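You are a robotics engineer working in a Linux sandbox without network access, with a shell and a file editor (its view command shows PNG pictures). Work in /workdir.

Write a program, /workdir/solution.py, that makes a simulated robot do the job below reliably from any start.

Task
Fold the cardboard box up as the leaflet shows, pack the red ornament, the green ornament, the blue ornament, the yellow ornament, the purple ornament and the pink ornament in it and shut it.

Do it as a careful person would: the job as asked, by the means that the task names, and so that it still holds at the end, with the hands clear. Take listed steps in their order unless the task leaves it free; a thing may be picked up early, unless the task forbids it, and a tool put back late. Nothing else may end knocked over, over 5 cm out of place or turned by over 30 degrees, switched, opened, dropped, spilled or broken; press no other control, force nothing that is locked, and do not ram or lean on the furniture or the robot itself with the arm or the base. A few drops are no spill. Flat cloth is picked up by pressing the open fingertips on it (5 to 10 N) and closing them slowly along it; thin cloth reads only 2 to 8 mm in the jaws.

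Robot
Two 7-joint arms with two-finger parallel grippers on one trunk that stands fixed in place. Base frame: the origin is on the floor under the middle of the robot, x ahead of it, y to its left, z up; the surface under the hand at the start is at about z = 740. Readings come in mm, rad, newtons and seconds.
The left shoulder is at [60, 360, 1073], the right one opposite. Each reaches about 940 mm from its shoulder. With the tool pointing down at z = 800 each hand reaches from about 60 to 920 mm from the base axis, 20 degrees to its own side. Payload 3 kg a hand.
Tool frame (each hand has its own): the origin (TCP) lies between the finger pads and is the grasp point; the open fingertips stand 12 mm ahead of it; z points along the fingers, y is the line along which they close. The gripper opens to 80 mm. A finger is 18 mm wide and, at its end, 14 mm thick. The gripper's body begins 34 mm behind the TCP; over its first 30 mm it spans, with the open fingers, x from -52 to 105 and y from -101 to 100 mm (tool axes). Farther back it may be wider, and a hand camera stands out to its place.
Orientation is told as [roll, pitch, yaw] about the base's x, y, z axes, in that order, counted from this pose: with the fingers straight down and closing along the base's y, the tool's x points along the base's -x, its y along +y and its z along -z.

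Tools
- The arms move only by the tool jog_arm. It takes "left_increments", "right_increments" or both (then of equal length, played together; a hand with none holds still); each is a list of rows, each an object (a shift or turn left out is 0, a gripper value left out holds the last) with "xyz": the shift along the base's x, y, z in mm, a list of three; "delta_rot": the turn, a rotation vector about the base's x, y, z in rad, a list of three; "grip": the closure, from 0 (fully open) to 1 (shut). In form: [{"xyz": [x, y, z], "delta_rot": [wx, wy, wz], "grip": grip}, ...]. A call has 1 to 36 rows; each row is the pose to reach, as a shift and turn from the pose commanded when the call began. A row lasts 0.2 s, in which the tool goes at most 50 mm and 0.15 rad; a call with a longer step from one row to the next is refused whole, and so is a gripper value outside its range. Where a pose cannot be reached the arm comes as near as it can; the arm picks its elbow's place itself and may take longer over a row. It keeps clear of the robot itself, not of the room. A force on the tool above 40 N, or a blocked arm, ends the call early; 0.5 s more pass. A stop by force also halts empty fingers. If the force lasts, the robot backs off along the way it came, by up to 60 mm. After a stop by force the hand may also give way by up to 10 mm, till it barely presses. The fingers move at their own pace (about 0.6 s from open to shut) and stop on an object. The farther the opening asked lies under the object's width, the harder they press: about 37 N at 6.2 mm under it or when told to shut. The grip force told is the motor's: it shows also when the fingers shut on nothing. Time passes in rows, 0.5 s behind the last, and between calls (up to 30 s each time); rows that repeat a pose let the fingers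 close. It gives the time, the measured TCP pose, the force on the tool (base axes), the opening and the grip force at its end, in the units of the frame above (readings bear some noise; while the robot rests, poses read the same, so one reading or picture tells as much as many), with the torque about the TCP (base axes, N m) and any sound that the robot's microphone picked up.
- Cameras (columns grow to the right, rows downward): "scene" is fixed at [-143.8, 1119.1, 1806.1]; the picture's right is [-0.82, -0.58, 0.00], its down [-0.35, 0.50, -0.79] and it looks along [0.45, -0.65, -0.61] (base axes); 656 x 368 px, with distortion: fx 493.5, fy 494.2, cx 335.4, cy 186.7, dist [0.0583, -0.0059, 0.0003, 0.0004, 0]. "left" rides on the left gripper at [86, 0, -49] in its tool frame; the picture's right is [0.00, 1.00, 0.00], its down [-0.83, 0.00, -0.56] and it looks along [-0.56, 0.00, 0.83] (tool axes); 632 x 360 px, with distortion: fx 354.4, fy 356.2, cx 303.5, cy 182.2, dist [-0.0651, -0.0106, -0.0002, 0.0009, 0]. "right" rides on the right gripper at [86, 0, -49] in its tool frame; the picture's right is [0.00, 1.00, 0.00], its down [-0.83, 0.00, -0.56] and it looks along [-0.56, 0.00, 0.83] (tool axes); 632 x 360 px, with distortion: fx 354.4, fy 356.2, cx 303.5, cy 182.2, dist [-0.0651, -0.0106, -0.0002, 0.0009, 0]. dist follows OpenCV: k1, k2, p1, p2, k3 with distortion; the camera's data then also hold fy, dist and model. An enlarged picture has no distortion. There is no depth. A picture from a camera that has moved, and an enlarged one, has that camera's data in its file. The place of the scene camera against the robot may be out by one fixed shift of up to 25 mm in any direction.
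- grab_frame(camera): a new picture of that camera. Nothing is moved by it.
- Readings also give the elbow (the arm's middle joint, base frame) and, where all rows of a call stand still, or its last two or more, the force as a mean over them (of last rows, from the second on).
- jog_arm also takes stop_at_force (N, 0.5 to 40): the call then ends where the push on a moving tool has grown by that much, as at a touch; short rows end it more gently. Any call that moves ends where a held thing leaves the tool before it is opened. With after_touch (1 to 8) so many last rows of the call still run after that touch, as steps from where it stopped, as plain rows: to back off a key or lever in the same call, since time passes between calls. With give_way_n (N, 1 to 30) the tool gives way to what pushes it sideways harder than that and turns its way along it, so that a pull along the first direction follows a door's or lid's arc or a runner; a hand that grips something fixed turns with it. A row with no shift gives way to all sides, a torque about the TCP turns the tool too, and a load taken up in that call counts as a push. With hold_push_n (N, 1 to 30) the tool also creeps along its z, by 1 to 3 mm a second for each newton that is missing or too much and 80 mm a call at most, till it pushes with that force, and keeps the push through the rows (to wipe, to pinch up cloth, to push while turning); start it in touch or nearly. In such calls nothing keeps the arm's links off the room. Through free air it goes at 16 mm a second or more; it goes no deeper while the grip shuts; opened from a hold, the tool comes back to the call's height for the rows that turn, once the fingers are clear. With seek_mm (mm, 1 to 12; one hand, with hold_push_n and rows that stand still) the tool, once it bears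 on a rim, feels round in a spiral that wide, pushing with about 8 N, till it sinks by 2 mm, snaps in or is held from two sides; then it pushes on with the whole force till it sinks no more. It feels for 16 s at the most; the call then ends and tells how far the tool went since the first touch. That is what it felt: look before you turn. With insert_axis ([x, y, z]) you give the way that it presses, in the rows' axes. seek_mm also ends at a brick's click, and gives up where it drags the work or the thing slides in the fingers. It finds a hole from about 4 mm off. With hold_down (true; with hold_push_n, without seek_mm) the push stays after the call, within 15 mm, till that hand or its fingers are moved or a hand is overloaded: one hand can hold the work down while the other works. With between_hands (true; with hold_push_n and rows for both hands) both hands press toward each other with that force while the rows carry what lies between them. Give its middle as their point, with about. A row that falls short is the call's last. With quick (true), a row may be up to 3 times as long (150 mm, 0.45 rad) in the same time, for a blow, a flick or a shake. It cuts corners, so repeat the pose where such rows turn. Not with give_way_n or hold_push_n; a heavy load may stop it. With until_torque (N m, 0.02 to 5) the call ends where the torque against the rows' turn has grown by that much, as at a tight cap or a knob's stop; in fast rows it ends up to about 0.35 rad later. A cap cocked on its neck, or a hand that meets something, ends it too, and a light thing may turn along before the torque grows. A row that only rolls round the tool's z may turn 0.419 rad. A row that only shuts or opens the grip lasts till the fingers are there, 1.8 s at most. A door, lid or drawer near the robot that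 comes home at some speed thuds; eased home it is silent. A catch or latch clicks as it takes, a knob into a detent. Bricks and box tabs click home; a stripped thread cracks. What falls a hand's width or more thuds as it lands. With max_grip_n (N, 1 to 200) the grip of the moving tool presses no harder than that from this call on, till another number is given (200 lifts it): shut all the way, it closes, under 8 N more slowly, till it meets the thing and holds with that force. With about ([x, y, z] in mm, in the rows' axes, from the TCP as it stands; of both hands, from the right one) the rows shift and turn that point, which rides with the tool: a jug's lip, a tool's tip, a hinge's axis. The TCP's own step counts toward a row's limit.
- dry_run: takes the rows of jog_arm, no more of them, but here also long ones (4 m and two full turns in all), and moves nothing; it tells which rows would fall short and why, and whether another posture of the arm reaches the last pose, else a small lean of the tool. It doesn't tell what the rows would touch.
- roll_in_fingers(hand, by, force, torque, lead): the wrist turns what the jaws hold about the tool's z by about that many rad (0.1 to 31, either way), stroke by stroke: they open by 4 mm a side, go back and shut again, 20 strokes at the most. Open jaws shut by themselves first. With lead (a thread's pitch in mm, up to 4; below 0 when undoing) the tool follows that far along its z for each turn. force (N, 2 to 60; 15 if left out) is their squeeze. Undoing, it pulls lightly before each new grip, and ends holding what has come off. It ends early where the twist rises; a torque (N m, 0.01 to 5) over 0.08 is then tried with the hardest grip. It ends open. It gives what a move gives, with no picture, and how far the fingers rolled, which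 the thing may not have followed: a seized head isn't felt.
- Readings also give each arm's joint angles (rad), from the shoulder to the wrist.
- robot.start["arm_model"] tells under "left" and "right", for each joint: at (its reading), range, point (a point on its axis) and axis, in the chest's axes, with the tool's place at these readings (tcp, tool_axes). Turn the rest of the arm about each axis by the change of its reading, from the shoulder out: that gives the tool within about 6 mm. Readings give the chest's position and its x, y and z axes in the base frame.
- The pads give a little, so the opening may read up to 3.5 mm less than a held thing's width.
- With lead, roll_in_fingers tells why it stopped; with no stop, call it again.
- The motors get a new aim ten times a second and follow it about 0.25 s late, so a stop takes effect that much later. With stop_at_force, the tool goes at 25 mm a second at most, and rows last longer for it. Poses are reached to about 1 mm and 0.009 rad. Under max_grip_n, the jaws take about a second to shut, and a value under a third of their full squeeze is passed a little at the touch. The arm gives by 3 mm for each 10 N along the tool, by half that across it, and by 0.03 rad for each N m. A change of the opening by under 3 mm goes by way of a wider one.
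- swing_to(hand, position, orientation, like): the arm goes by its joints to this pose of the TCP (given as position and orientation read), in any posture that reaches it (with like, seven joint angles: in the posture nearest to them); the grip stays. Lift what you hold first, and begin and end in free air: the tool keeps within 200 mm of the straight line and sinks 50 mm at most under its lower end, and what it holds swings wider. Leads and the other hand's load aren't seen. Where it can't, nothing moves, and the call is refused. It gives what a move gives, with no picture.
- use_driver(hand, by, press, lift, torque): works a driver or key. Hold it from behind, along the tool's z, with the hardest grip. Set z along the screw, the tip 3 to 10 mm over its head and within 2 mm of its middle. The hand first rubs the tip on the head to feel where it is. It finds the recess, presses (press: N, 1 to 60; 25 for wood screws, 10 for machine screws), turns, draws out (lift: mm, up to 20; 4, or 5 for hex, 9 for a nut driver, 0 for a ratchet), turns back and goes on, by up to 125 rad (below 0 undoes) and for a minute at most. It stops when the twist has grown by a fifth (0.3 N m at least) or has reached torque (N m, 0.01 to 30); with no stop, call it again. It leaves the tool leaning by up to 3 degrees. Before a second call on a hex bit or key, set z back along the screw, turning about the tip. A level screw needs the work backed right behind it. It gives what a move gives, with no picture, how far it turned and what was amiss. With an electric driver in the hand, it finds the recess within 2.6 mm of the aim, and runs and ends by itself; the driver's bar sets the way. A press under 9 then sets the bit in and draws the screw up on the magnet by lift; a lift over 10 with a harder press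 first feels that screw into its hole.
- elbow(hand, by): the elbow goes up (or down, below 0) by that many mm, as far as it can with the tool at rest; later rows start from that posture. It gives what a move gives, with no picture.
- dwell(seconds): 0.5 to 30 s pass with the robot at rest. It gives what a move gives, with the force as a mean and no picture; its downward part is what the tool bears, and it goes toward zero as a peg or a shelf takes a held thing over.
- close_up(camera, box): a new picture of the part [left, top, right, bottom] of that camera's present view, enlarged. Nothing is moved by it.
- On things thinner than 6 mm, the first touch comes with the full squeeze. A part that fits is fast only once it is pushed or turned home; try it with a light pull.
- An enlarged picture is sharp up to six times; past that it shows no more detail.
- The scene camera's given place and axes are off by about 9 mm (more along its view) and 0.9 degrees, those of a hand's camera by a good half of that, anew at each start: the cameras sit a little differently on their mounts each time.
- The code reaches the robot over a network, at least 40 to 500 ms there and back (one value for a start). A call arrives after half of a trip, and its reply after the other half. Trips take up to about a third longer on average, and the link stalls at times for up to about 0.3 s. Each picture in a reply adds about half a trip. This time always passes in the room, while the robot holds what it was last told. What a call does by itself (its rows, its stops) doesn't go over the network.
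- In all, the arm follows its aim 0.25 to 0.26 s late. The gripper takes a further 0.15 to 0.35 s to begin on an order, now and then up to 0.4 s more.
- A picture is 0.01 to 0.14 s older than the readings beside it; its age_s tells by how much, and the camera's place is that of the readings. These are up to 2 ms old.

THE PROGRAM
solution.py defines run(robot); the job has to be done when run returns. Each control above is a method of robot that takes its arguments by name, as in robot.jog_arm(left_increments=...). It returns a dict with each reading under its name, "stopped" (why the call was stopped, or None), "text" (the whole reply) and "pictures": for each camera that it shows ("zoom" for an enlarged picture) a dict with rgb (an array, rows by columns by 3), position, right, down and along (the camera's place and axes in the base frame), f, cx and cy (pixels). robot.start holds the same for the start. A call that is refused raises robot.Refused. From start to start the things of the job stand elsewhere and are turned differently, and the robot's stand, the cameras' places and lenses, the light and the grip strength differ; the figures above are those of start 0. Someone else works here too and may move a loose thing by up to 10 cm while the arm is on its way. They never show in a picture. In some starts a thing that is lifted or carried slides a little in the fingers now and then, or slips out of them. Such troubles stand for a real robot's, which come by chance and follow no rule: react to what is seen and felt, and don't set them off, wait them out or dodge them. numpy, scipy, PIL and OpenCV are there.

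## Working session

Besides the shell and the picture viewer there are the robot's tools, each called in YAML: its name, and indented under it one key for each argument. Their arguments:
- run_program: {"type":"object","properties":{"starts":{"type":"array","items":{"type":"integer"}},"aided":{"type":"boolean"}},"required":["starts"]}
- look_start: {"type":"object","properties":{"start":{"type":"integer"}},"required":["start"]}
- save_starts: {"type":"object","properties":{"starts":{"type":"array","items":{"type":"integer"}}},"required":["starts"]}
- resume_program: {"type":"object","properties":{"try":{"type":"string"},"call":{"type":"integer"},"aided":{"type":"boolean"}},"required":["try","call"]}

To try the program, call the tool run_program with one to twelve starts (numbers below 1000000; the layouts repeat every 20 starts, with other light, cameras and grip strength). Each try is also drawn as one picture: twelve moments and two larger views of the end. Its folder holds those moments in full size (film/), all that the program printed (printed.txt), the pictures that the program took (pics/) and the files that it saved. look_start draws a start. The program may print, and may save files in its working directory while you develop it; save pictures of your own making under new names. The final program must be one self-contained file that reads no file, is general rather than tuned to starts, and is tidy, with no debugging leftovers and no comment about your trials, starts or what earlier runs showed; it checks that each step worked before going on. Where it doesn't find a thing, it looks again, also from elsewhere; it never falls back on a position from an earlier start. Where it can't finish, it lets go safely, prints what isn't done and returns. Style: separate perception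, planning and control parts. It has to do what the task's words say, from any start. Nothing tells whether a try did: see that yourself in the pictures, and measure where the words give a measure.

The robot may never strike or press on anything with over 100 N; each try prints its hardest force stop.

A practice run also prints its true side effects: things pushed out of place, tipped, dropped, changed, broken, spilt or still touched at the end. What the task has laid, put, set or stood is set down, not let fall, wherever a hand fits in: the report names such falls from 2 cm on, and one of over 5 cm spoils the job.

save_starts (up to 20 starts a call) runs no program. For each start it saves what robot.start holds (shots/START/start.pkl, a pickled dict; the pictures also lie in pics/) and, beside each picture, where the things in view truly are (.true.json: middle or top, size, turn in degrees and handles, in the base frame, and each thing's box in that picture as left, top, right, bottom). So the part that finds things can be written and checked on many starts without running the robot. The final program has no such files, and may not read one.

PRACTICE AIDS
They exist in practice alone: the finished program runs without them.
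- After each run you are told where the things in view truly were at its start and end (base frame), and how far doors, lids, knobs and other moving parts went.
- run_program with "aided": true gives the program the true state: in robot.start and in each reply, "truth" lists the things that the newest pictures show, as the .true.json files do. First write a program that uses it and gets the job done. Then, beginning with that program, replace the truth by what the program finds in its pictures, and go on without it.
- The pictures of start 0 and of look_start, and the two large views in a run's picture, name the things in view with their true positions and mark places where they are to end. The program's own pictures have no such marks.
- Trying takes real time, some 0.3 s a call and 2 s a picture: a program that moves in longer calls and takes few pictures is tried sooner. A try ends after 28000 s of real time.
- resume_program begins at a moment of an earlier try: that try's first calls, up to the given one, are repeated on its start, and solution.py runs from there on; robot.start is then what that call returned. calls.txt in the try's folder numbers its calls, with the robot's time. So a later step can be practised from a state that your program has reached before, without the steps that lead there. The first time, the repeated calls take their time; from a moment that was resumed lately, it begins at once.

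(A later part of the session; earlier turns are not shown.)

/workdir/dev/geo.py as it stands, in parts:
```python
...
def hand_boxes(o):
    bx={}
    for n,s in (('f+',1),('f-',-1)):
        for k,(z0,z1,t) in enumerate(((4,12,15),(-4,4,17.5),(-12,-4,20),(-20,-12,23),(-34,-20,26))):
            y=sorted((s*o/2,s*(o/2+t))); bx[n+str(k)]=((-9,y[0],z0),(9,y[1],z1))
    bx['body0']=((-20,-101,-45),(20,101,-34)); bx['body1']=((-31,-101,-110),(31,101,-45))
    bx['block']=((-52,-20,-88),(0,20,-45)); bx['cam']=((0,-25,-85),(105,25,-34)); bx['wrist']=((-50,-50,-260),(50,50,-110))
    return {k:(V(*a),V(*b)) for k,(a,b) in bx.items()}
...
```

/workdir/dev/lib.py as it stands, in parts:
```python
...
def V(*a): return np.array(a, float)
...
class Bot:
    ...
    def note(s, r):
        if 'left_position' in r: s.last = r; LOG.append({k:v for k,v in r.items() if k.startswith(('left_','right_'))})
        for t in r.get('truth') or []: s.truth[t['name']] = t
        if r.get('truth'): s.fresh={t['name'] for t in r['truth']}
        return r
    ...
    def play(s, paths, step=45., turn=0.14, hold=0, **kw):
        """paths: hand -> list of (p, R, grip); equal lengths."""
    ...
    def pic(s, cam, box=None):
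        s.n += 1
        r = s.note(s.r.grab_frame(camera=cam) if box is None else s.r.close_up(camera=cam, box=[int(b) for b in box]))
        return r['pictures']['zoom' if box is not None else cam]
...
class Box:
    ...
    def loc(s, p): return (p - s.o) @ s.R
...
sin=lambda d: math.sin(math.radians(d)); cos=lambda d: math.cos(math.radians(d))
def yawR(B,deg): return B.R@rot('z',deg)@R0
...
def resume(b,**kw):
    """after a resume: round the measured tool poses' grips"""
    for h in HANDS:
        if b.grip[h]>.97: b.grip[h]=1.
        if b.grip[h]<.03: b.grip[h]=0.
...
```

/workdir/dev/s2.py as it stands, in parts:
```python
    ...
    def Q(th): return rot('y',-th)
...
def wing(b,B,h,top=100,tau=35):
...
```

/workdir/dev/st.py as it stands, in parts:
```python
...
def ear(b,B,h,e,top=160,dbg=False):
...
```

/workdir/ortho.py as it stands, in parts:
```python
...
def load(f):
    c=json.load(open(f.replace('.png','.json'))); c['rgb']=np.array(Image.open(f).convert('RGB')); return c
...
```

resume_program:
  try: "057_start0"
  call: 198
  aided: true

```text
start 0: the program ran to its end; ended at 389 s after 15 calls; force stops 0; side effects: none; picture: runs/059_start0/film.png
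truly, at the start (base frame, mm): cardboard box middle [513.0, 139.0, 741.0], turned -89.0 degrees; red ornament middle [434.0, -52.0, 754.0], turned -90.0 degrees; cardboard box inside top [515.0, 139.0, 743.0], turned -89.0 degrees; green ornament middle [434.0, -128.0, 754.0], turned -73.0 degrees; blue ornament middle [510.0, -52.0, 754.0], turned -56.0 degrees; yellow ornament middle [510.0, -128.0, 754.0], turned -39.0 degrees; purple ornament middle [586.0, -52.0, 754.0], turned -22.0 degrees; pink ornament middle [586.0, -128.0, 754.0], turned -5.0 degrees; cardboard box left side middle [512.0, 245.0, 741.0], turned to 0.0 degrees (shut 90.0, open 0.0); cardboard box left front ear middle [422.0, 244.0, 741.0], turned to 0.0 degrees (shut 90.0, open 0.0); cardboard box left back ear middle [600.0, 246.0, 741.0], turned to 0.0 degrees (shut 90.0, open 0.0); blue t-shirt middle [477.0, -310.0, 766.0]; cardboard box front wall middle [424.0, 138.0, 741.0], turned to -0.0 degrees (shut 90.0, open 0.0); cardboard box back wall middle [602.0, 140.0, 741.0], turned to -0.0 degrees (shut 90.0, open 0.0); cardboard box wall top middle [402.0, 138.0, 741.0], turned to -0.0 degrees (shut 90.0, open 0.0); folded red t-shirt middle [713.0, -272.0, 770.0], turned -89.0 degrees
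truly, at the end (base frame, mm): cardboard box middle [517.0, 129.0, 741.0], turned -91.0 degrees; blue ornament middle [488.0, 135.0, 751.0], turned -57.0 degrees; yellow ornament middle [510.0, -128.0, 754.0], turned -39.0 degrees; drying board middle [510.0, -90.0, 743.0], turned -90.0 degrees; cardboard box left lid wing middle [521.0, 211.0, 765.0], turned to 87.0 degrees (shut 90.0, open 0.0); cardboard box left side middle [519.0, 215.0, 761.0], turned to 89.6 degrees (shut 90.0, open 0.0); cardboard box right lid wing middle [518.0, 46.0, 765.0], turned to 87.2 degrees (shut 90.0, open 0.0); green t-shirt middle [501.0, 434.0, 766.0]; cardboard box right side middle [515.0, 42.0, 761.0], turned to 90.0 degrees (shut 90.0, open 0.0); cream tray middle [510.0, 435.0, 760.0], turned -90.0 degrees; cardboard box left back ear middle [582.0, 192.0, 761.0], turned to 95.5 degrees (shut 90.0, open 0.0); cardboard box wall top middle [451.0, 130.0, 781.0], turned to 82.5 degrees (shut 90.0, open 0.0); cardboard box lid middle [522.0, 129.0, 780.0], turned to 89.8 degrees (shut 90.0, open 0.0); cardboard box lid flap middle [458.0, 130.0, 764.0], turned to 90.5 degrees (shut 90.0, open 0.0); cardboard box inner wall middle [455.0, 130.0, 762.0], turned to 96.4 degrees (shut 90.0, open 0.0); cardboard box front wall middle [448.0, 130.0, 761.0], turned to 89.3 degrees (shut 90.0, open 0.0)
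truly, parts that move: cardboard box left side turns from 90 (shut) to 0 (open) degrees: 0 at the start, 0 to 89.6 on the way, 89.6 at the end; cardboard box left front ear turns from 90 (shut) to 0 (open) degrees: 0 at the start, 0 to 0 on the way, 0 at the end; cardboard box left back ear turns from 90 (shut) to 0 (open) degrees: 0 at the start, 0 to 95.6 on the way, 95.5 at the end; cardboard box front wall turns from 90 (shut) to 0 (open) degrees: -0 at the start, -0 to 89.3 on the way, 89.3 at the end; cardboard box back wall turns from 90 (shut) to 0 (open) degrees: -0 at the start, -0 to 90.9 on the way, 90.7 at the end; cardboard box wall top turns from 90 (shut) to 0 (open) degrees: -0 at the start, -0 to 82.5 on the way, 82.5 at the end; cardboard box right lid wing turns from 90 (shut) to 0 (open) degrees: 87.2 at the start, 87.2 to 87.2 on the way, 87.2 at the end; cardboard box left lid wing turns from 90 (shut) to 0 (open) degrees: 86.8 at the start, 86.8 to 87 on the way, 87 at the end
85 l[84.2  0.5 44.7] F[ 2.1 -0.9 -0.2] r[-71.7  -0.4  74.3] F[-3.5  0.9  1.3] | bw:91 fw:89 iw:96 lbe:96 llw:87 ls:90 l:74 lf:69 rfe?90 rlw:87 rs:90 wt:82 | [3 0 1] -91 
105 l[86.   1.1 45. ] F[ 6.9 -1.1 -1.7] r[-63.2   0.3  72.3] F[-7.3 -0.3  1.1] | bw:90 fw:89 iw:96 lbe:96 llw:87 ls:90 l:74 lf:102 rfe?90 rlw:87 rs:90 wt:82 | [5 1 1] -91 
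down l[85.8  1.  45.1] F[ 6.  -0.2 -0.9] r[-63.9  -0.1  56.6] F[-6.3 -0.3  1.4] | bw:91 fw:89 iw:96 lbe:96 llw:87 ls:90 l:80 lf:106 rfe?90 rlw:87 rs:90 wt:82 | [5 1 1] -91 
off l[83.7  0.6 44.2] F[ 0.1 -0.2  0.3] r[-80.4   0.6  87.1] F[-0.4 -0.3  0. ] | bw:91 fw:89 iw:96 lbe:96 llw:87 ls:90 l:80 lf:96 rfe?90 rlw:87 rs:90 wt:82 | [2 1 1] -91 
shut l[102.  200.5 177.5] F[ 0.3  0.2 -0.4] r[-40.   -0.4  54.9] F[-0.8  1.3  2. ] | bw:91 fw:89 iw:96 lbe:96 llw:87 ls:90 l:90 lf:91 rfe?90 rlw:87 rs:90 wt:82 | [0 2 1] -91 
clear l[102.1 200.4 177.4] F[ 0.5 -0.7  0.1] r[-41.8  -0.4 114.6] F[1.2 0.2 0.3] | bw:91 fw:89 iw:96 lbe:96 llw:87 ls:90 l:90 lf:90 rfe?90 rlw:87 rs:90 wt:82 | [0 2 1] -91 
 l[-39.9 190.3 200.1] F[0.1 0.3 0.6] r[ -39.5 -190.3  200.1] F[-0.1  1.  -0.3] | bw?91 fw:89 iw:96 lbe:96 llw:87 ls:90 l:90 lf:90 rfe?90 rlw:87 rs:90 wt:82 | [0 2 1] -91 
 l[-39.6 190.5 200. ] F[ 0.1 -0.2 -0.6] r[ -39.5 -190.3  200. ] F[-0.3  1.   0.1] | bw?91 fw:89 iw:96 lbe:96 llw:87 ls:90 l:90 lf:90 rfe?90 rlw:87 rs:90 wt:82 | [0 2 1] -91
```

View /workdir/runs/059_start0/s.png

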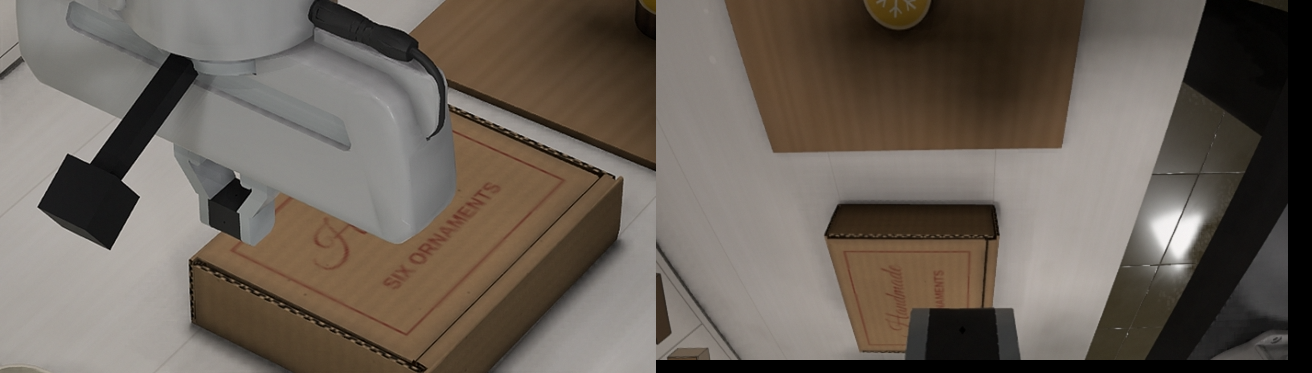

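```bash
cd /workdir; ls runs/059_start0; cat dev/e14.py dev/e15.py dev/e11.py dev/e16.py dev/e17.py
```

```text
calls.txt
film
film.png
log.pkl
pics
printed.txt
s.png
solution.py
def main(robot):
    b=Bot(robot); b.pic('scene'); B=Box(b); resume(b); B.o=V(513,139,740); B.R=rot('z',0.7)
    def both(pts,**kw):
        return b.play({h:[tp(B,B.R@rot('x',SG[h]*t)@rot('z',OUT[h])@R0,(-9,0,12),0,SG[h]*v,w,.4) for v,w,t in pts] for h in HANDS},**kw)
    def at(a):
        if a<90: return (86.5+38.5*cos(a)+1.4*sin(a),max(1,1.4+38.5*sin(a)-11),0)
        return (86.5+28*cos(a)+1.4*sin(a),1.4+28*sin(a)-1.4*cos(a),0)
    both([at(a) for a in np.linspace(30,150,16)],hold=1); rep2(b,B,150)
    for a in (157,164,170): both([at(a)],hold=1); rep2(b,B,a)
    both([at(170)],hold=16); rep2(b,B,'held')
    both([at(a) for a in np.linspace(150,65,7)]+[(106,70,0)]); rep2(b,B,'back')
def main(robot):
    b=Bot(robot); b.pic('scene'); B=Box(b); resume(b)
    b.play({'left':[(B.P(0,115,100),None,0),(B.P(88,58,90),None,0)],'right':[(B.P(0,-125,100),None,1),(B.P(-90,-135,100),None,1)]}); b.pic('left'); b.pic('right')
    hold(b,B,'left',88,58,yawR(B,-90),0,N=22); ear(b,B,'right',-1,top=160); need(A(b,'right front ear')>82,'rfe'); erect(b,B,'right')
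    unhold(b,'left'); b.play({'left':[(B.P(0,125,90),None,1),(B.P(-90,135,90),None,1)],'right':[(B.P(0,-110,90),None,0),(B.P(88,-58,90),None,0)]})
    reB(b,B); hold(b,B,'right',88,-58,yawR(B,90),0,N=25); ear(b,B,'left',-1,top=160); need(A(b,'left front ear')>82,'lfe'); erect(b,B,'left')
    b.go('left',B.P(-190,40,110)); reB(b,B); b.pic('scene'); b.pic('left'); rep2(b,B)
    front_up(b,B)
    reB(b,B); roll(b,B)
def main(robot):
    b=Bot(robot); b.pic('scene'); b.pic('right'); B=Box(b); resume(b); b.grip['left']=1
    ear(b,B,'right',1,top=160); b.go('right',B.P(150,-170,130)); b.pic('scene'); b.pic('right'); need(A(b,'right back ear')>85,'rbe')
    back_up(b,B); b.pic('scene'); need(A(b,'back wall')>40,ang(b))
    flap(b,B)
    b.go('right',B.P(100,-200,220),yawR(B,90)); ims=[]; peek(b,B,ims); sheet(ims,'s.png'); print(ang(b))
def main(robot):
    b=Bot(robot); b.pic('scene'); b.pic('right'); B=Box(b); resume(b); b.grip['left']=1
    wing(b,B,'right'); b.go('right',B.P(40,-130,200),yawR(B,90),.5); b.pic('right'); print(ang(b)); need(A(b,'right lid wing')>35,'rw')
    unpinch_front(b,B,'left'); b.play({'left':[(B.P(0,130,170),None,0)],'right':[(B.P(-66,-70,130),None,.5)]}); b.pic('left'); reB(b,B); pinch_front(b,B,'right')
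    wing(b,B,'left'); b.pic('scene'); b.pic('left'); print(ang(b))
    flap(b,B,'left')
    b.go('left',B.P(40,200,220),yawR(B,-90)); ims=[]; peek(b,B,ims); sheet(ims,'s.png'); print(ang(b))
def main(robot):
    b=Bot(robot); b.pic('scene'); B=Box(b); resume(b); b.grip['right']=1
    unpinch_front(b,B,'right')
    b.play({'left':[(B.P(0,250,260),None,1)],'right':[(V(560,-90,1000),R0,0)]}); b.pic('right'); b.pic('scene'); reB(b,B)
    print([k for k in b.truth if k.endswith('ornament')])
    pack(b,B); b.go('right',B.P(20,0,230),B.R@R0); sheet([b.pic('right')['rgb']],'s.png')
    for k,t in b.truth.items():
        if k.endswith('ornament'): print(B.loc(V(*t['centre'])),end='')
    rep2(b,B)
```

```bash
cd /workdir && python3 - <<'EOF'
import pickle,numpy as np
np.set_printoptions(precision=2,suppress=True,linewidth=200)
L=pickle.load(open('runs/057_start0/log.pkl','rb'))+pickle.load(open('runs/059_start0/log.pkl','rb'))
last=None
for r in L:
    k=(tuple(np.round(r['left_joint angles'],1)),tuple(np.round(r['right_joint angles'],1)))
    if k==last: continue
    last=k
    print(np.array(r['left_position']).round(),np.array(r['left_joint angles']),'|',np.array(r['right_position']).round(),np.array(r['right_joint angles']))
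import json,glob
for k in range(10):
    T={}
    for f in glob.glob(f'shots/{k}/pics/*.true.json'):
        for t in json.load(open(f))['things']: T[t['name']]=t
    print(k,T['cardboard box']['size'],[(n,t['centre'],t.get('size'),t.get('yaw')) for n,t in T.items() if 'leaflet' in n or 'tray' in n or 'board' in n and 'card' not in n])
EOF
```

```text
[ 515.  388. 1000.] [-0.41 -0.19  0.35  2.47  0.09  0.86 -1.7 ] | [538. 133. 965.] [ 0.74  0.52  0.07  1.61 -0.04  1.01  0.82]
[ 514.  388. 1000.] [-0.41 -0.19  0.35  2.47  0.09  0.86 -1.7 ] | [415. 122. 921.] [ 0.83  0.34  0.12  2.02 -0.05  0.78  0.96]
[721. 203. 872.] [-0.16  0.69  0.46  1.67 -0.38  0.87 -2.67] | [420. 123. 773.] [ 1.11  0.64 -0.19  2.08 -0.65  0.29  1.57]
[544. 201. 923.] [-0.33  0.14  0.64  2.36 -0.13  0.68 -2.71] | [420. 123. 773.] [ 1.11  0.64 -0.19  2.08 -0.65  0.29  1.57]
[494. 201. 878.] [-0.53  0.14  0.83  2.56  0.75  0.46 -3.52] | [420. 124. 772.] [ 1.11  0.64 -0.19  2.08 -0.65  0.28  1.57]
[494. 201. 878.] [-0.53  0.14  0.83  2.56  0.75  0.46 -3.52] | [504.   1. 854.] [-0.07  0.57  0.67  2.07  0.2   0.73 -1.14]
[495. 175. 878.] [-0.49  0.17  0.84  2.54  0.73  0.43 -3.45] | [503.  32. 852.] [ 0.    0.61  0.65  2.01  0.18  0.73 -1.08]
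[478. 174. 859.] [-0.49  0.2   0.9   2.6   0.84  0.28 -3.57] | [490.  31. 835.] [ 0.05  0.56  0.63  2.16  0.13  0.46 -1.08]
[467. 174. 842.] [-0.58  0.29  1.02  2.65  0.84  0.09 -3.59] | [482.  31. 820.] [ 0.13  0.54  0.56  2.26  0.07  0.22 -1.05]
[458. 173. 816.] [-0.58  0.49  1.05  2.68  0.81 -0.2  -3.66] | [474.  31. 796.] [ 0.41  0.56  0.31  2.34  0.   -0.11 -0.98]
[457. 181. 815.] [-0.62  0.49  1.06  2.69  0.8  -0.19 -3.66] | [474.  23. 797.] [ 0.37  0.55  0.33  2.37 -0.01 -0.12 -0.99]
[458. 182. 866.] [-0.94  0.28  1.35  2.77  0.58 -0.02 -3.38] | [475.  -8. 797.] [ 0.27  0.53  0.38  2.43 -0.04 -0.14 -1.02]
[461. 315. 941.] [-2.27  0.29  2.35  2.68 -0.32  0.7  -1.21] | [466. -65. 939.] [ 0.25  0.06  0.38  2.37 -0.04  0.71 -0.93]
[461. 314. 940.] [-2.28  0.29  2.36  2.68 -0.33  0.69 -1.2 ] | [466. -66. 940.] [ 0.25  0.06  0.38  2.38 -0.04  0.71 -0.93]
[601. 126. 784.] [-2.2  -0.77  2.55  1.85  0.62  0.92 -3.17] | [419. 129. 820.] [ 0.77  0.54  0.18  2.06 -0.56  0.49  1.41]
[601. 126. 785.] [-2.2  -0.77  2.55  1.85  0.63  0.92 -3.16] | [445. 128. 814.] [ 0.74  0.58  0.17  2.   -0.55  0.49  1.36]
[603. 126. 785.] [-2.2  -0.77  2.55  1.85  0.63  0.92 -3.16] | [454. 128. 812.] [ 0.73  0.6   0.17  1.98 -0.54  0.5   1.34]
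[603. 126. 785.] [-2.2  -0.77  2.55  1.85  0.63  0.92 -3.16] | [453. 128. 797.] [ 0.74  0.63  0.15  1.97 -0.56  0.48  1.36]
[601. 126. 784.] [-2.2  -0.77  2.55  1.85  0.63  0.92 -3.17] | [437. 129. 827.] [ 0.75  0.55  0.18  2.02 -0.54  0.51  1.37]
[622. 326. 917.] [-2.06 -0.5   2.08  2.13  0.6   0.84 -2.46] | [436. 129. 827.] [ 0.75  0.55  0.18  2.02 -0.54  0.51  1.37]
[622. 326. 918.] [-2.06 -0.51  2.08  2.13  0.6   0.84 -2.46] | [477. 127. 795.] [ 0.72  0.67  0.14  1.92 -0.54  0.49  1.31]
[623. 326. 917.] [-2.06 -0.51  2.08  2.13  0.6   0.84 -2.46] | [475. 127. 855.] [ 0.69  0.54  0.19  1.95 -0.48  0.58  1.26]
[480. 318. 940.] [-1.12 -0.46  1.27  2.59  0.63  0.8  -1.96] | [474. -63. 940.] [ 0.02  0.1   0.61  2.34 -0.08  0.72 -0.88]
0 [173.0, 138.0, 3.0] []
1 [173.0, 138.0, 3.0] [('drying board', [454.0, -121.0, 743.0], [150.0, 230.0, 6.0], -87.0), ('grey tray', [418.0, -360.0, 760.0], [245.0, 228.0, 40.0], 90.0)]
2 [173.0, 138.0, 3.0] []
3 [173.0, 138.0, 3.0] [('grey tray', [468.0, -310.0, 760.0], [245.0, 228.0, 40.0], 90.0), ('drying board', [499.0, -86.0, 743.0], [150.0, 230.0, 6.0], -90.0)]
4 [173.0, 138.0, 3.0] [('grey tray', [368.0, -310.0, 760.0], [245.0, 228.0, 40.0], 90.0)]
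5 [173.0, 138.0, 3.0] [('grey tray', [568.0, -310.0, 760.0], [245.0, 228.0, 40.0], 90.0)]
6 [173.0, 138.0, 3.0] []
7 [173.0, 138.0, 3.0] []
8 [173.0, 138.0, 3.0] [('cream tray', [460.0, 385.0, 760.0], [245.0, 228.0, 40.0], -90.0)]
9 [173.0, 138.0, 3.0] [('grey tray', [418.0, -310.0, 760.0], [245.0, 228.0, 40.0], 90.0)]
```

```bash
cd /workdir && cat > dev/kin.py <<'EOF'
"""offline arm kinematics (dev only)"""
import numpy as np, pickle, math
from scipy.spatial.transform import Rotation as Rot
AM=pickle.load(open('/workdir/shots/0/start.pkl','rb'))['arm_model']
def rodr(a,t):
    K=np.array([[0,-a[2],a[1]],[a[2],0,-a[0]],[-a[1],a[0],0]]); return np.eye(3)+math.sin(t)*K+(1-math.cos(t))*K@K
class Arm:
    def __init__(s,h):
        m=AM[h]; s.q0=np.array(m['at']); s.ax=[np.array(a)/np.linalg.norm(a) for a in m['axis']]; s.pt=np.array(m['point'])+[0,0,1073]
        s.tcp=np.array(m['tcp'])+[0,0,1073]; s.R=np.array(m['tool_axes']).T; s.lo,s.hi=np.array(m['range']).T
    def fk(s,q):
        R=np.eye(3); t=np.zeros(3); A=[]; P=[]
        for a,p,d in zip(s.ax,s.pt,q-s.q0):
            A.append(R@a); P.append(R@p+t); Q=rodr(a,d); t=t+R@(p-Q@p); R=R@Q
        p=R@s.tcp+t; A=np.array(A); P=np.array(P)
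        return p,R@s.R,np.vstack([np.cross(A,p-P).T/1000,A.T]),P
    def step(s,q,p,R,k=0.,qn=None,w=None,it=12):
        q=q.copy(); w=np.ones(7) if w is None else w
        for i in range(it):
            p1,R1,J,P=s.fk(q); e=np.r_[(p-p1)/1000,Rot.from_matrix(R@R1.T).as_rotvec()]
            if i and np.abs(e).max()<1e-4: break
            free=w.copy()
            for _ in range(3):
                Jw=J*free; Ji=Jw.T@np.linalg.inv(Jw@J.T+1e-5*np.eye(6)); dq=Ji@e
                if k and i==0: dq+=(np.eye(7)-Ji@J)@(k*(qn-q)*(free>0))
                bad=((q+dq<s.lo)|(q+dq>s.hi))&(free>0)
                if not bad.any(): break
                free[bad]=0
            q=np.clip(q+dq*min(1,.3/max(1e-9,np.abs(dq).max())),s.lo,s.hi)
        return q,np.abs(e).max()
ARM={h:Arm(h) for h in ('left','right')}
EOF
cat > /tmp/t3.py <<'EOF'
import sys; sys.path.insert(0,'/workdir/dev')
from kin import *
from scipy.spatial.transform import Slerp
np.set_printoptions(precision=2,suppress=True,linewidth=200)
R0=np.diag([-1.,1,-1])
L=pickle.load(open('/workdir/runs/057_start0/log.pkl','rb'))
h='left'; A=ARM[h]
def pose(r): return np.array(r[h+'_position']),Rot.from_euler('xyz',r[h+'_orientation']).as_matrix()@R0
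for h in ('left','right'):
  A=ARM[h]
  for a,b in zip(L[:-1],L[1:]):
    q=np.array(a[h+'_joint angles']); q1=np.array(b[h+'_joint angles'])
    if np.abs(q-q1).max()<.05: continue
    (p0,Ra),(p1,Rb)=pose(a),pose(b); rv=Rot.from_matrix(Rb@Ra.T).as_rotvec()
    for t in np.linspace(0,1,20)[1:]: q,e=A.step(q,p0+(p1-p0)*t,Rot.from_rotvec(rv*t).as_matrix()@Ra)
    print(h[0],q1,q-q1,(A.fk(q1)[0]-p1).round(1),A.fk(q1)[3][3].round(),b[h+'_elbow'])
EOF
python3 /tmp/t3.py
```

```text
l [-0.16  0.69  0.46  1.67 -0.38  0.87 -2.67] [-0.02  0.01  0.03 -0.   -0.03  0.    0.02] [-0.1  0.5  0.4] [ 321.  365. 1269.] [319.0, 366.6, 1271.6]
l [-0.33  0.14  0.64  2.36 -0.13  0.68 -2.71] [ 0. -0.  0.  0. -0. -0.  0.] [ 0.4  0.2 -0. ] [ 179.  348. 1377.] [178.8, 348.0, 1378.1]
l [-0.53  0.14  0.83  2.56  0.75  0.46 -3.52] [-0.01  0.    0.01  0.   -0.   -0.   -0.  ] [-0.4 -0.1 -0.4] [ 177.  359. 1378.] [176.6, 361.7, 1378.0]
l [-0.49  0.17  0.84  2.54  0.73  0.43 -3.45] [ 0.  0. -0. -0. -0.  0. -0.] [-0.1 -0.  -0. ] [ 184.  357. 1375.] [185.2, 355.8, 1377.2]
l [-0.49  0.2   0.9   2.6   0.84  0.28 -3.57] [ 0. -0. -0. -0. -0.  0. -0.] [-0.1  0.1 -0.1] [ 191.  357. 1372.] [191.0, 357.5, 1370.7]
l [-0.58  0.29  1.02  2.65  0.84  0.09 -3.59] [ 0.06 -0.02 -0.05 -0.01  0.07  0.02 -0.05] [ 0.1  0.  -0.1] [ 210.  374. 1363.] [210.3, 372.5, 1362.5]
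l [-0.58  0.49  1.05  2.68  0.81 -0.2  -3.66] [-0.   -0.   -0.    0.   -0.01  0.    0.01] [-0.4 -0.8 -0.4] [ 253.  401. 1333.] [254.8, 402.8, 1332.4]
l [-0.94  0.28  1.35  2.77  0.58 -0.02 -3.38] [ 0.08 -0.04 -0.03 -0.04  0.29  0.04 -0.23] [-0.  -0.3  0. ] [ 188.  397. 1371.] [186.2, 395.7, 1369.0]
l [-2.27  0.29  2.35  2.68 -0.32  0.7  -1.21] [-0.28 -0.05  0.3   0.01  0.14 -0.02 -0.1 ] [ 0.4 -0.2  0.1] [  82.  425. 1392.] [82.1, 426.7, 1392.2]
r [ 0.83  0.34  0.12  2.02 -0.05  0.78  0.96] [ 0. -0. -0.  0.  0. -0. -0.] [-0.   0.4  0.2] [ 177. -219. 1344.] [175.9, -219.1, 1343.6]
r [ 1.11  0.64 -0.19  2.08 -0.65  0.29  1.57] [ 0.07  0.01 -0.07  0.01  0.1  -0.02 -0.07] [-0.2  0.2  0. ] [ 186. -140. 1279.] [184.4, -138.9, 1276.3]
r [-0.07  0.57  0.67  2.07  0.2   0.73 -1.14] [-0.44  0.39  0.46 -0.02 -0.72  0.07  0.48] [ 0.6 -0.1 -0.1] [ 287. -324. 1305.] [288.2, -324.1, 1304.4]
r [ 0.    0.61  0.65  2.01  0.18  0.73 -1.08] [ 0. -0. -0.  0. -0. -0.  0.] [0.1 0.1 0.3] [ 294. -310. 1295.] [294.2, -311.8, 1294.4]
r [ 0.05  0.56  0.63  2.16  0.13  0.46 -1.08] [-0.  0.  0. -0.  0. -0. -0.] [-0.1  0.1  0.1] [ 281. -301. 1306.] [279.4, -300.3, 1306.6]
r [ 0.13  0.54  0.56  2.26  0.07  0.22 -1.05] [ 0. -0. -0. -0. -0.  0.  0.] [ 0.1 -0.   0. ] [ 275. -287. 1308.] [277.3, -288.6, 1307.1]
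r [ 0.41  0.56  0.31  2.34  0.   -0.11 -0.98] [ 0.   -0.    0.    0.    0.01 -0.   -0.01] [-0.2 -0.6 -1. ] [ 265. -244. 1299.] [265.2, -242.8, 1300.5]
r [ 0.27  0.53  0.38  2.43 -0.04 -0.14 -1.02] [ 0. -0. -0. -0.  0.  0. -0.] [-0.1 -0.5 -0.3] [ 270. -271. 1307.] [268.1, -270.1, 1307.5]
r [ 0.25  0.06  0.38  2.37 -0.04  0.71 -0.93] [ 0.02 -0.   -0.02  0.    0.   -0.   -0.  ] [-0.5  0.6 -0.1] [ 146. -307. 1384.] [144.7, -305.8, 1385.3]
```

```bash
cd /workdir; cat > dev/e21.py <<'EOF'
def main(robot):
    b=Bot(robot); b.pic('scene'); b.pic('right'); B=Box(b); resume(b); R=yawR(B,90); print(b.truth['cardboard box']['centre'])
    b.play({'right':[(B.P(-110,0,150),R,1),(B.P(-110,0,70),)]})
    for k,d in enumerate((4,10,16,22,28,34)):
        w=41.8-d+12; u=-84+k*.0
        b.play({'right':[(B.P(-104,0,w),),(B.P(-95,0,w),)]+[(B.P(x,0,w),) for x in np.linspace(-92,-82,6)]},hold=2)
        p=B.loc(b.pose('right')[0]); t=b.truth['cardboard box']
        print(d,p,B.loc(V(*t['centre'])),t['yaw'],'thick %.1f'%(B.loc(V(*t['centre']))[0]-70.4-p[0]),b.last['right_opening'])
    b.play({'right':[(B.P(-110,0,30),),(B.P(-110,0,150),)]})
    import time
    for like in ([0.1,0,0,2.26,0,.9,.1],):
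        t=b.last['clock']; r=b.note(robot.swing_to(hand='right',position=[520,-20,950],orientation=[0,0,1.57],like=like)); print(r['text'][:900], r['clock']-t)
        t=b.last['clock']; r=b.note(robot.swing_to(hand='left',position=[520,250,950],orientation=[0,0,-1.57],like=[0,0,0,2.3,0,.8,-1.5])); print(r['left_joint angles'], r['clock']-t)
        t=b.last['clock']; r=b.note(robot.elbow(hand='left',by=-40)); print(r['text'][:200],r['left_joint angles'], r['clock']-t)
EOF
./mk dev/st.py dev/s2.py dev/e21.py
```

```text
(no output)
```

resume_program:
  try: "048_start0"
  call: 182
  aided: true

```text
start 0: the program ran to its end; ended at 355 s after 13 calls; force stops 0; side effects: none; picture: runs/060_start0/film.png
truly, at the start (base frame, mm): cardboard box middle [513.0, 139.0, 741.0], turned -89.0 degrees; red ornament middle [434.0, -52.0, 754.0], turned -90.0 degrees; cardboard box inside top [515.0, 139.0, 743.0], turned -89.0 degrees; green ornament middle [434.0, -128.0, 754.0], turned -73.0 degrees; blue ornament middle [510.0, -52.0, 754.0], turned -56.0 degrees; yellow ornament middle [510.0, -128.0, 754.0], turned -39.0 degrees; purple ornament middle [586.0, -52.0, 754.0], turned -22.0 degrees; pink ornament middle [586.0, -128.0, 754.0], turned -5.0 degrees; cardboard box left side middle [512.0, 245.0, 741.0], turned to 0.0 degrees (shut 90.0, open 0.0); cardboard box left front ear middle [422.0, 244.0, 741.0], turned to 0.0 degrees (shut 90.0, open 0.0); cardboard box left back ear middle [600.0, 246.0, 741.0], turned to 0.0 degrees (shut 90.0, open 0.0); blue t-shirt middle [477.0, -310.0, 766.0]; cardboard box front wall middle [424.0, 138.0, 741.0], turned to -0.0 degrees (shut 90.0, open 0.0); cardboard box back wall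 middle [602.0, 140.0, 741.0], turned to -0.0 degrees (shut 90.0, open 0.0); cardboard box wall top middle [402.0, 138.0, 741.0], turned to -0.0 degrees (shut 90.0, open 0.0); folded red t-shirt middle [713.0, -272.0, 770.0], turned -89.0 degrees
truly, at the end (base frame, mm): cardboard box middle [516.0, 126.0, 741.0], turned -89.0 degrees; red ornament middle [547.0, 131.0, 751.0], turned -89.0 degrees; cardboard box inside top [517.0, 126.0, 743.0], turned -89.0 degrees; green ornament middle [548.0, 78.0, 751.0], turned -73.0 degrees; blue ornament middle [492.0, 129.0, 751.0], turned -55.0 degrees; yellow ornament middle [510.0, -128.0, 754.0], turned -39.0 degrees; purple ornament middle [542.0, 174.0, 751.0], turned -20.0 degrees; pink ornament middle [502.0, 87.0, 751.0], turned -3.0 degrees; cardboard box left lid wing middle [656.0, 219.0, 819.0], turned to 50.8 degrees (shut 90.0, open 0.0); cardboard box left side middle [515.0, 213.0, 761.0], turned to 89.9 degrees (shut 90.0, open 0.0); cardboard box right side middle [517.0, 40.0, 761.0], turned to 90.1 degrees (shut 90.0, open 0.0); cardboard box right lid wing middle [658.0, 36.0, 819.0], turned to 50.6 degrees (shut 90.0, open 0.0); cardboard box left back ear middle [579.0, 191.0, 761.0], turned to 95.4 degrees (shut 90.0, open 0.0); cardboard box right back ear middle [579.0, 62.0, 761.0], turned to 98.9 degrees (shut 90.0, open 0.0); drying board middle [510.0, -90.0, 743.0], turned -90.0 degrees; cardboard box wall top middle [450.0, 125.0, 781.0], turned to 82.5 degrees (shut 90.0, open 0.0)
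truly, parts that move: cardboard box left side turns from 90 (shut) to 0 (open) degrees: 0 at the start, 0 to 89.9 on the way, 89.9 at the end; cardboard box left front ear turns from 90 (shut) to 0 (open) degrees: 0 at the start, 0 to 0 on the way, 0 at the end; cardboard box left back ear turns from 90 (shut) to 0 (open) degrees: 0 at the start, 0 to 95.5 on the way, 95.4 at the end; cardboard box front wall turns from 90 (shut) to 0 (open) degrees: -0 at the start, -0 to 89.3 on the way, 89.3 at the end; cardboard box back wall turns from 90 (shut) to 0 (open) degrees: -0 at the start, -0 to 41.4 on the way, 41.1 at the end; cardboard box wall top turns from 90 (shut) to 0 (open) degrees: -0 at the start, -0 to 82.5 on the way, 82.5 at the end; cardboard box lid flap turns from 90 (shut) to 0 (open) degrees: 53.6 at the start, 53.6 to 53.6 on the way, 53.6 at the end; cardboard box lid turns from 90 (shut) to 0 (open) degrees: -0.2 at the start, -0.2 to -0.2 on the way, -0.2 at the end
[505.0, 125.0, 741.0]
4 [-83.3   0.6  50.4] [ 1. -0.  1.] -89.0 thick 13.9 0.2
10 [-83.9  -0.1  44.8] [ 1. -0.  1.] -89.0 thick 14.5 0.2
16 [-84.1   0.1  38.4] [ 1. -0.  1.] -89.0 thick 14.7 0.2
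22 [-83.2  -0.   32.3] [4.  0.9 1. ] -89.0 thick 16.8 0.2
28 [-83.7   1.   26.6] [7.  0.9 1. ] -90.0 thick 20.3 0.2
34 [-83.3   0.1  19.9] [11.   0.8  1. ] -89.0 thick 23.9 0.2
clock: 350.8
left_position: [514.7, 387.8, 1000.0]
left_orientation: [-0.003, 0.0, -1.571]
left_wrist_force: [0.0, 0.3, -0.2]
left_wrist_torque: [-0.02, -0.02, -0.05]
left_opening: 0.0
left_grasp_force: 28.4
left_joint angles: [-0.414, -0.188, 0.351, 2.468, 0.086, 0.857, -1.695]
left_elbow: [84.9, 341.4, 1398.3]
right_position: [520.1, -19.8, 950.3]
right_orientation: [0.002, -0.002, 1.569]
right_wrist_force: [0.0, 0.1, -0.5]
right_wrist_torque: [-0.01, 0.01, 0.03]
right_opening: 0.2
right_grasp_force: 8.0
right_joint angles: [-0.117, 0.309, 0.78, 2.105, -0.288, 0.834, -0.735]
right_elbow: [219.0, -316.5, 1356.5]
chest position: [-0.2, -0.2, 1073.0]
chest axes: [[1.0, -0.0001, 0.0001], [0.0001, 1.0, 0.0], [-0.0001, 0.0, 1.0]] 1.900000000000034
[0.106, -0.038, 0.129, 2.463, 0.007, 0.717, -1.337] 1.6999999999999886
clock: 355.3
left_position: [520.0, 250.1, 950.2]
left_orientation: [0.0, 0.0, -1.567]
left_wrist_force: [-0.2, -0.9, 1.1]
left_wrist_torque: [0.01, 0.0, -0.01]
left_opening: 0.0
left_grasp_force: 28. [-1.271, -0.485, 1.503, 2.424, 0.656, 0.869, -1.805] 2.8000000000000114
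```

```bash
cd /workdir; sed -i 's/((4,12,15),(-4,4,17.5),(-12,-4,20),(-20,-12,23),(-34,-20,26))/((-6,12,14),(-10,-6,16.5),(-14,-10,19),(-18,-14,21.3),(-22,-18,23.7),(-34,-22,26.5))/' dev/geo.py; cat > /tmp/pk.py <<'EOF'
import numpy as np, sys
from scipy.optimize import minimize
np.set_printoptions(precision=1,suppress=True,linewidth=200)
TIP=11.; O=22.75
def terms(x,lean_max):
    X=x.reshape(6,4); out=[]
    for i,(u,v,ps,ln) in enumerate(X):
        c=np.array([u,v]); d=np.array([np.sin(np.radians(ps)),np.cos(np.radians(ps))]); e=np.array([d[1],-d[0]]); t=np.tan(np.radians(ln))
        for s in (1,-1):
            for k in (9,-9):
                for top,lim in ((41.8,lambda p:p[0]+61.6),(39.9,lambda p:85.1-abs(p[1])),(37.9,lambda p:64.6-(85-abs(p[1]))*.13-p[0]+max(0,36-abs(p[1]))*1.5)):
                    h=top-TIP+s*t*45*-1
                    out.append(lim(c+(s*(O+14+max(0,h-17.5)*.6)+t*(top-TIP))*d+k*e)+1)
                    out.append(lim(c+s*(O+14)*d+k*e)+1)
        for j in range(i):
            q=X[j,:2]-c; out.append(np.hypot(*q)-42)
            a,b=abs(q@d),abs(q@e); out.append(np.hypot(max(O-a,a-O-14,0),max(b-9,0))-21)
        out+= [u+30+4,36-u+4,55-abs(v)+4,lean_max-abs(ln)+4]
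    return np.array(out)
rng=np.random.default_rng(0)
base=np.array([(u,v) for u in (-22,26) for v in (-48,0,48)],float)
for lean_max in (0.01,7):
    res=[]
    for it in range(60):
        o=rng.permutation(6); X=np.c_[base[o]+rng.normal(0,5,(6,2)),rng.uniform(-90,90,6),np.zeros(6)]
        r=minimize(lambda z:-z[-1],np.r_[X.ravel(),-5],constraints=[{'type':'ineq','fun':lambda z:terms(z[:-1],lean_max)-np.where(np.isin(np.arange(NT),BI),4,z[-1])}],method='SLSQP',options={'maxiter':60}) if (NT:=len(terms(X.ravel(),1))) and (BI:=[sum(24+2*j+4 for j in range(i+1))-k for i in range(6) for k in (1,2,3,4)]) else 0
        m=np.delete(terms(r.x[:-1],lean_max),BI).min(); res.append((m,r.x[:-1].reshape(6,4)))
    res.sort(key=lambda r:-r[0])
    for m,X in res[:3]: print(lean_max,round(m,1),X.round().astype(int).tolist())
EOF
timeout 560 python3 /tmp/pk.py
```

```text
0.01 5.5 [[36, 13, -27, 0], [-7, -8, 11, 0], [13, 55, 97, 0], [36, -37, 52, 0], [-30, 36, 18, 0], [-12, -55, -67, 0]]
0.01 5.0 [[36, -36, 0, 0], [-8, -55, -66, 0], [-30, 36, -25, 0], [-15, -9, 43, 0], [28, 10, -64, 0], [13, 55, -66, 0]]
0.01 3.9 [[-4, 5, 35, 0], [35, 46, -47, 0], [36, -17, -11, 0], [-17, 49, 54, 0], [10, -55, 83, 0], [-30, -33, -14, 0]]
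7 4.3 [[28, 47, -51, -2], [-22, 43, 42, -3], [34, 1, 81, 0], [-17, -49, 54, 7], [-20, -3, 46, 0], [36, -45, 46, 5]]
7 4.3 [[14, 55, -84, 0], [-15, -52, -60, -7], [-30, 39, -27, -7], [30, 5, 48, 0], [-23, -7, 39, 1], [36, -42, 38, 7]]
7 4.2 [[32, -3, -45, 0], [-14, 5, -17, 0], [-30, -38, -27, 1], [14, -52, 60, 0], [36, 43, -47, 0], [-16, 51, 58, 0]]
```

```bash
cd /workdir && mkdir -p src
cat > src/00_head.py <<'EOF'
"""Fold a cardboard mailer box from its flat blank, pack six ornaments in it and shut it.

The file has five parts: geometry, the model of the box, perception, planning and control.
Lengths are in mm and angles in degrees.  The box frame has its origin on the table under the
middle of the box's base: u points to the lid, v to the left and w up.
"""
import math
from collections import namedtuple

import cv2
import numpy as np
from scipy.optimize import least_squares, minimize
from scipy.spatial.transform import Rotation

HANDS = ('left', 'right')
SIDE = {'left': 1, 'right': -1}
OTHER = {'left': 'right', 'right': 'left'}
TABLE_Z = 740.0


class Trouble(Exception):
    """A step cannot be finished."""


# ======================================================================================
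# Geometry
# ======================================================================================

def vec(*values):
    return np.array(values, float)


def sin(angle):
    return math.sin(math.radians(angle))


def cos(angle):
    return math.cos(math.radians(angle))


def unit(v):
    return v / np.linalg.norm(v, axis=-1, keepdims=True)


def turn(axis, angle):
    """Rotation matrix about a unit axis."""
    x, y, z = axis
    k = np.array([[0, -z, y], [z, 0, -x], [-y, x, 0]])
    return np.eye(3) + sin(angle) * k + (1 - cos(angle)) * k @ k


def heading(angle):
    """Unit vector in the u-w plane, raised by the angle from the u axis."""
    return vec(cos(angle), 0, sin(angle))


U, V, W = np.eye(3)
TOOL_DOWN = np.diag([-1.0, 1.0, -1.0])

Pose = namedtuple('Pose', 'position axes opening')


class Frame:
    """A place and a turn on the table."""

    def __init__(self, x, y, angle, z=TABLE_Z):
        self.origin, self.angle, self.axes = vec(x, y, z), angle, turn(W, angle)

    def to_base(self, points):
        return self.origin + points @ self.axes.T

    def to_local(self, points):
        return (points - self.origin) @ self.axes

    def moved(self, u=0.0, v=0.0, angle=0.0):
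        x, y, z = self.to_base(vec(u, v, 0))
        return Frame(x, y, self.angle + angle, z)

    def towards(self, other, share):
        x, y, z = self.origin + share * (other.origin - self.origin)
        return Frame(x, y, self.angle + share * (other.angle - self.angle), z)

    def path(self, poses):
        """Hand poses given in this frame, told in the base frame."""
        return [Pose(self.to_base(p.position), self.axes @ p.axes, p.opening) for p in poses]

EOF
cat > src/30_planning.py <<'EOF'

# ======================================================================================
# Planning: hand paths in the box frame.  They are laid out for the left hand; mirrored()
# gives the right hand's.
# ======================================================================================

OPEN, SHUT = 80.0, 0.0
TIP, HALF_FINGER, FINGER = 12.0, 9.0, 14.0      # fingertip ahead of the TCP, half width, thickness
MIRROR = np.diag([1.0, -1.0, 1.0])


def mirrored(hand, path):
    if hand == 'left':
        return list(path)
    return [Pose(MIRROR @ p.position, MIRROR @ p.axes @ MIRROR, p.opening) for p in path]


def upright(yaw=-90.0, lean=0.0, pitch=0.0):
    """Tool axes with the fingers down; the wrist leans to the left and pitches to the front."""
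    return turn(V, -pitch) @ turn(U, -lean) @ turn(W, yaw) @ TOOL_DOWN


def touching(at, axes, opening, point=(0, 0, 0)):
    """The pose that brings a point of the tool to a place."""
    return Pose(vec(*at) - axes @ vec(*point), axes, opening)


def shifted(pose, u=0.0, v=0.0, w=0.0, opening=None):
    return Pose(pose.position + vec(u, v, w), pose.axes, pose.opening if opening is None else opening)


def watch_pose(u=20.0, v=125.0, w=235.0):
    """Above and beside the box, with the hand camera looking across it."""
    return Pose(vec(u, v, w), upright(), OPEN)


def survey_pose(eye, aim):
    """Puts the hand camera at the eye, looking ahead and down at the aim's u."""
    pitch = math.degrees(math.atan2(aim - eye[0], eye[2])) - CAMERA_SLANT
    return touching(eye, upright(0, 0, pitch), OPEN, CAMERA_PLACE)


def press_pose(w):
    """Open fingertips on the base and the flat lid, out of the other hand's way."""
    return touching((88, 58, w), upright(lean=-8), OPEN, (0, 0, TIP))


def side_pose(v, w, lean=0.0):
    return touching((0, v, w), upright(lean=lean), 48, (-HALF_FINGER, 0, TIP))


def side_lift(angle, radius):
    """The finger's face squeezed against the edge of a side, which rises with it."""
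    fade = max(0, 1 - angle / 40)
    height = (radius + (SIDE_HEIGHT - radius) * fade) * sin(angle)
    return side_pose(HALF_WIDTH + radius * cos(angle), height, -8 * max(0, 1 - angle / 60))


def side_push(angle):
    """The fingertip on the outer face of a side."""
    if angle < 90:
        return side_pose(HALF_WIDTH + SIDE_HEIGHT * cos(angle) + PLY * sin(angle),
                         max(1, PLY + SIDE_HEIGHT * sin(angle) - 11))
    return side_pose(HALF_WIDTH + 28 * cos(angle) + PLY * sin(angle), PLY + 28 * sin(angle) - PLY * cos(angle))


def ear_push(end, angle, w=13.0):
    """Shut fingers on the outer face of the front (end -1) or back (end 1) ear."""
    if angle < 0:
        at, face = vec(end * 96, 89.4 - 47 * sin(angle), w), 1
    else:
        if angle <= 90:
            radius, face = np.interp(angle, [0, 30, 55, 90], [32, 36, 42, 38.6]), 1
        else:
            radius, face = np.interp(angle, [90, 110, 160], [20.6, 19.5, 28]), -1
        at = (vec(end * EAR_HINGE, 88, w) + radius * vec(end * cos(angle), -sin(angle), 0)
              + PLY * vec(end * sin(angle), cos(angle), 0))
    away = unit(vec(end * max(sin(angle), 0), max(cos(angle), 0), 0))
    return touching(at, turn(np.cross(W, away), 10) @ upright(), SHUT, (-HALF_FINGER * face, -end * FINGER, TIP))


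def side_nudge(v, w):
    return touching((-45, v, w), upright(), SHUT, (-HALF_FINGER, 0, TIP))


def strip_pose(u, w, pitch, opening=44.0, outside=False):
    """The tip of the rear finger, by its outer face or its pad, at the front strip."""
    point = (0, opening / 2 + FINGER * outside, TIP)
    return touching((u, 12, w), upright(pitch=pitch), opening, point)


def strip_point(wall, bend, radius):
    """(u, w) on the outer face of the inner wall, which is bent so far from the front wall."""
    top = min(max(bend - 11, bend / 2), 85)
    point = (vec(-HALF_LENGTH, 0, PLY) + WALL_HEIGHT * heading(180 - wall) + WALL_TOP * heading(180 - wall - top)
             + radius * heading(180 - wall - bend) + PLY * heading(270 - wall - bend))
    return point[0], point[2]


def pinch_pose(w=27.0, opening=SHUT, tipped=0.0):
    """Jaws across the double front wall; the box may be tipped up about its front edge."""
    tip, edge = turn(V, -tipped), vec(-70, 0, 0)
    return Pose(edge + tip @ (vec(-66, 58, w) - edge), tip @ upright(), opening)


def lid_point(wall, lid, along, inward=0.0):
    """A point of the lid's middle line for these angles of the back wall and the lid."""
    return (vec(HALF_LENGTH, 0, PLY) + WALL_HEIGHT * heading(wall)
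            + along * heading(wall + lid) + inward * heading(wall + lid + 90))


def wing_lift(wall, lid, lean=25.0, tipped=0.0):
    """Slanted fingers under the edge of the flat wing."""
    edge = vec(-70, 0, 0)
    at = edge + turn(V, -tipped) @ (lid_point(wall, lid, 90, -PLY) + 113 * V - edge)
    return touching(at, upright(lean=lean), SHUT, (-HALF_FINGER, -FINGER, -TIP))


def wing_grip(wall, lid, wing, opening, radius=22.0, inward=0.0, facing=None):
    """Jaws on the wing, coming slantwise from its front end."""
    angle = wall + lid if facing is None else facing
    along = heading(angle)
    out = V * cos(wing) + heading(angle + 90) * sin(wing)
    z, x = -along * cos(35) - out * sin(35), out * cos(35) - along * sin(35)
    at = lid_point(wall, lid, 98, inward) + LID_HALF_WIDTH * V + radius * out
    return Pose(at, np.stack([x, np.cross(z, x), z], 1), opening)


def flap_grip(wall, flap, opening, radius=19.0, inward=0.0, v=45.0):
    """Jaws on the flap, coming from its free edge."""
    angle = wall + 5 + flap
    at = lid_point(wall, 5, LID_LENGTH) + radius * heading(angle) + inward * heading(angle + 90) + v * V
    return Pose(at, upright(pitch=angle - 90), opening)


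def flap_point(wall, lid, direction, radius):
    """A point on the outer face of the flap, which points that way."""
    return lid_point(wall, lid, LID_LENGTH) + radius * heading(direction) + PLY * heading(direction - 90)


def lid_push(wall, lid, lean=0.0, pitch=0.0, v=35.0, radius=9.0):
    """The inner finger on the flap's root, where its push bears down on the box."""
    at = flap_point(wall, lid, min(wall + lid + 60, 180 + pitch), radius) + v * V
    return touching(at, upright(-180, lean, pitch), OPEN, (-HALF_FINGER, OPEN / 2, TIP))


def lid_straddle(lid, v):
    """As lid_push, with the outer finger beside the left wing at v."""
    lean, pitch, radius = (np.interp(lid, [38, 74], span) for span in ((25, 21), (0, 12), (9, 2)))
    return lid_push(90, lid, lean, pitch, v - OPEN * cos(lean), radius)


def wing_push(lid, v):
    """Shut fingers beside the wing."""
    axes = upright(lean=20, pitch=np.interp(lid, [38, 74], [-20, 12]))
    return touching(lid_point(90, lid, 97, 17) + v * V, axes, SHUT, (-HALF_FINGER, 0, TIP))


def front_stop():
    return touching((-HALF_LENGTH - PLY, 0, 25), upright(0, 0, 20), OPEN, (-HALF_FINGER, 0, TIP))


def back_stop():
    return touching((HALF_LENGTH + PLY, 0, 35), upright(-180, 0, -12), OPEN, (-HALF_FINGER, 0, TIP))


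def flap_push(lid, flap):
    return touching(flap_point(90, lid, 90 + lid + flap, 16), upright(0, 0, 12), OPEN, (-HALF_FINGER, 0, TIP))


def lid_press(lid):
    return touching(lid_point(90, lid, 116, -PLY), upright(0, 0, 12), OPEN, (HALF_FINGER, 0, TIP))

EOF
cat > src/10_model.py <<'EOF'

# ======================================================================================
# The box as the leaflet shows it: card panels joined by creases
# ======================================================================================

PLY = 1.4                                       # half the card's thickness
HALF_LENGTH, HALF_WIDTH = 69.0, 86.5            # the base, from its middle to its creases
SIDE_HEIGHT, WALL_HEIGHT, WALL_TOP = 38.5, 39.0, 6.0
EAR_HINGE, LID_LENGTH, LID_HALF_WIDTH = 66.0, 128.0, 82.0
CAMERA_PLACE, CAMERA_SLANT = (86.0, 0.0, -49.0), 34.2

EOF
```

```text
(no output)
```

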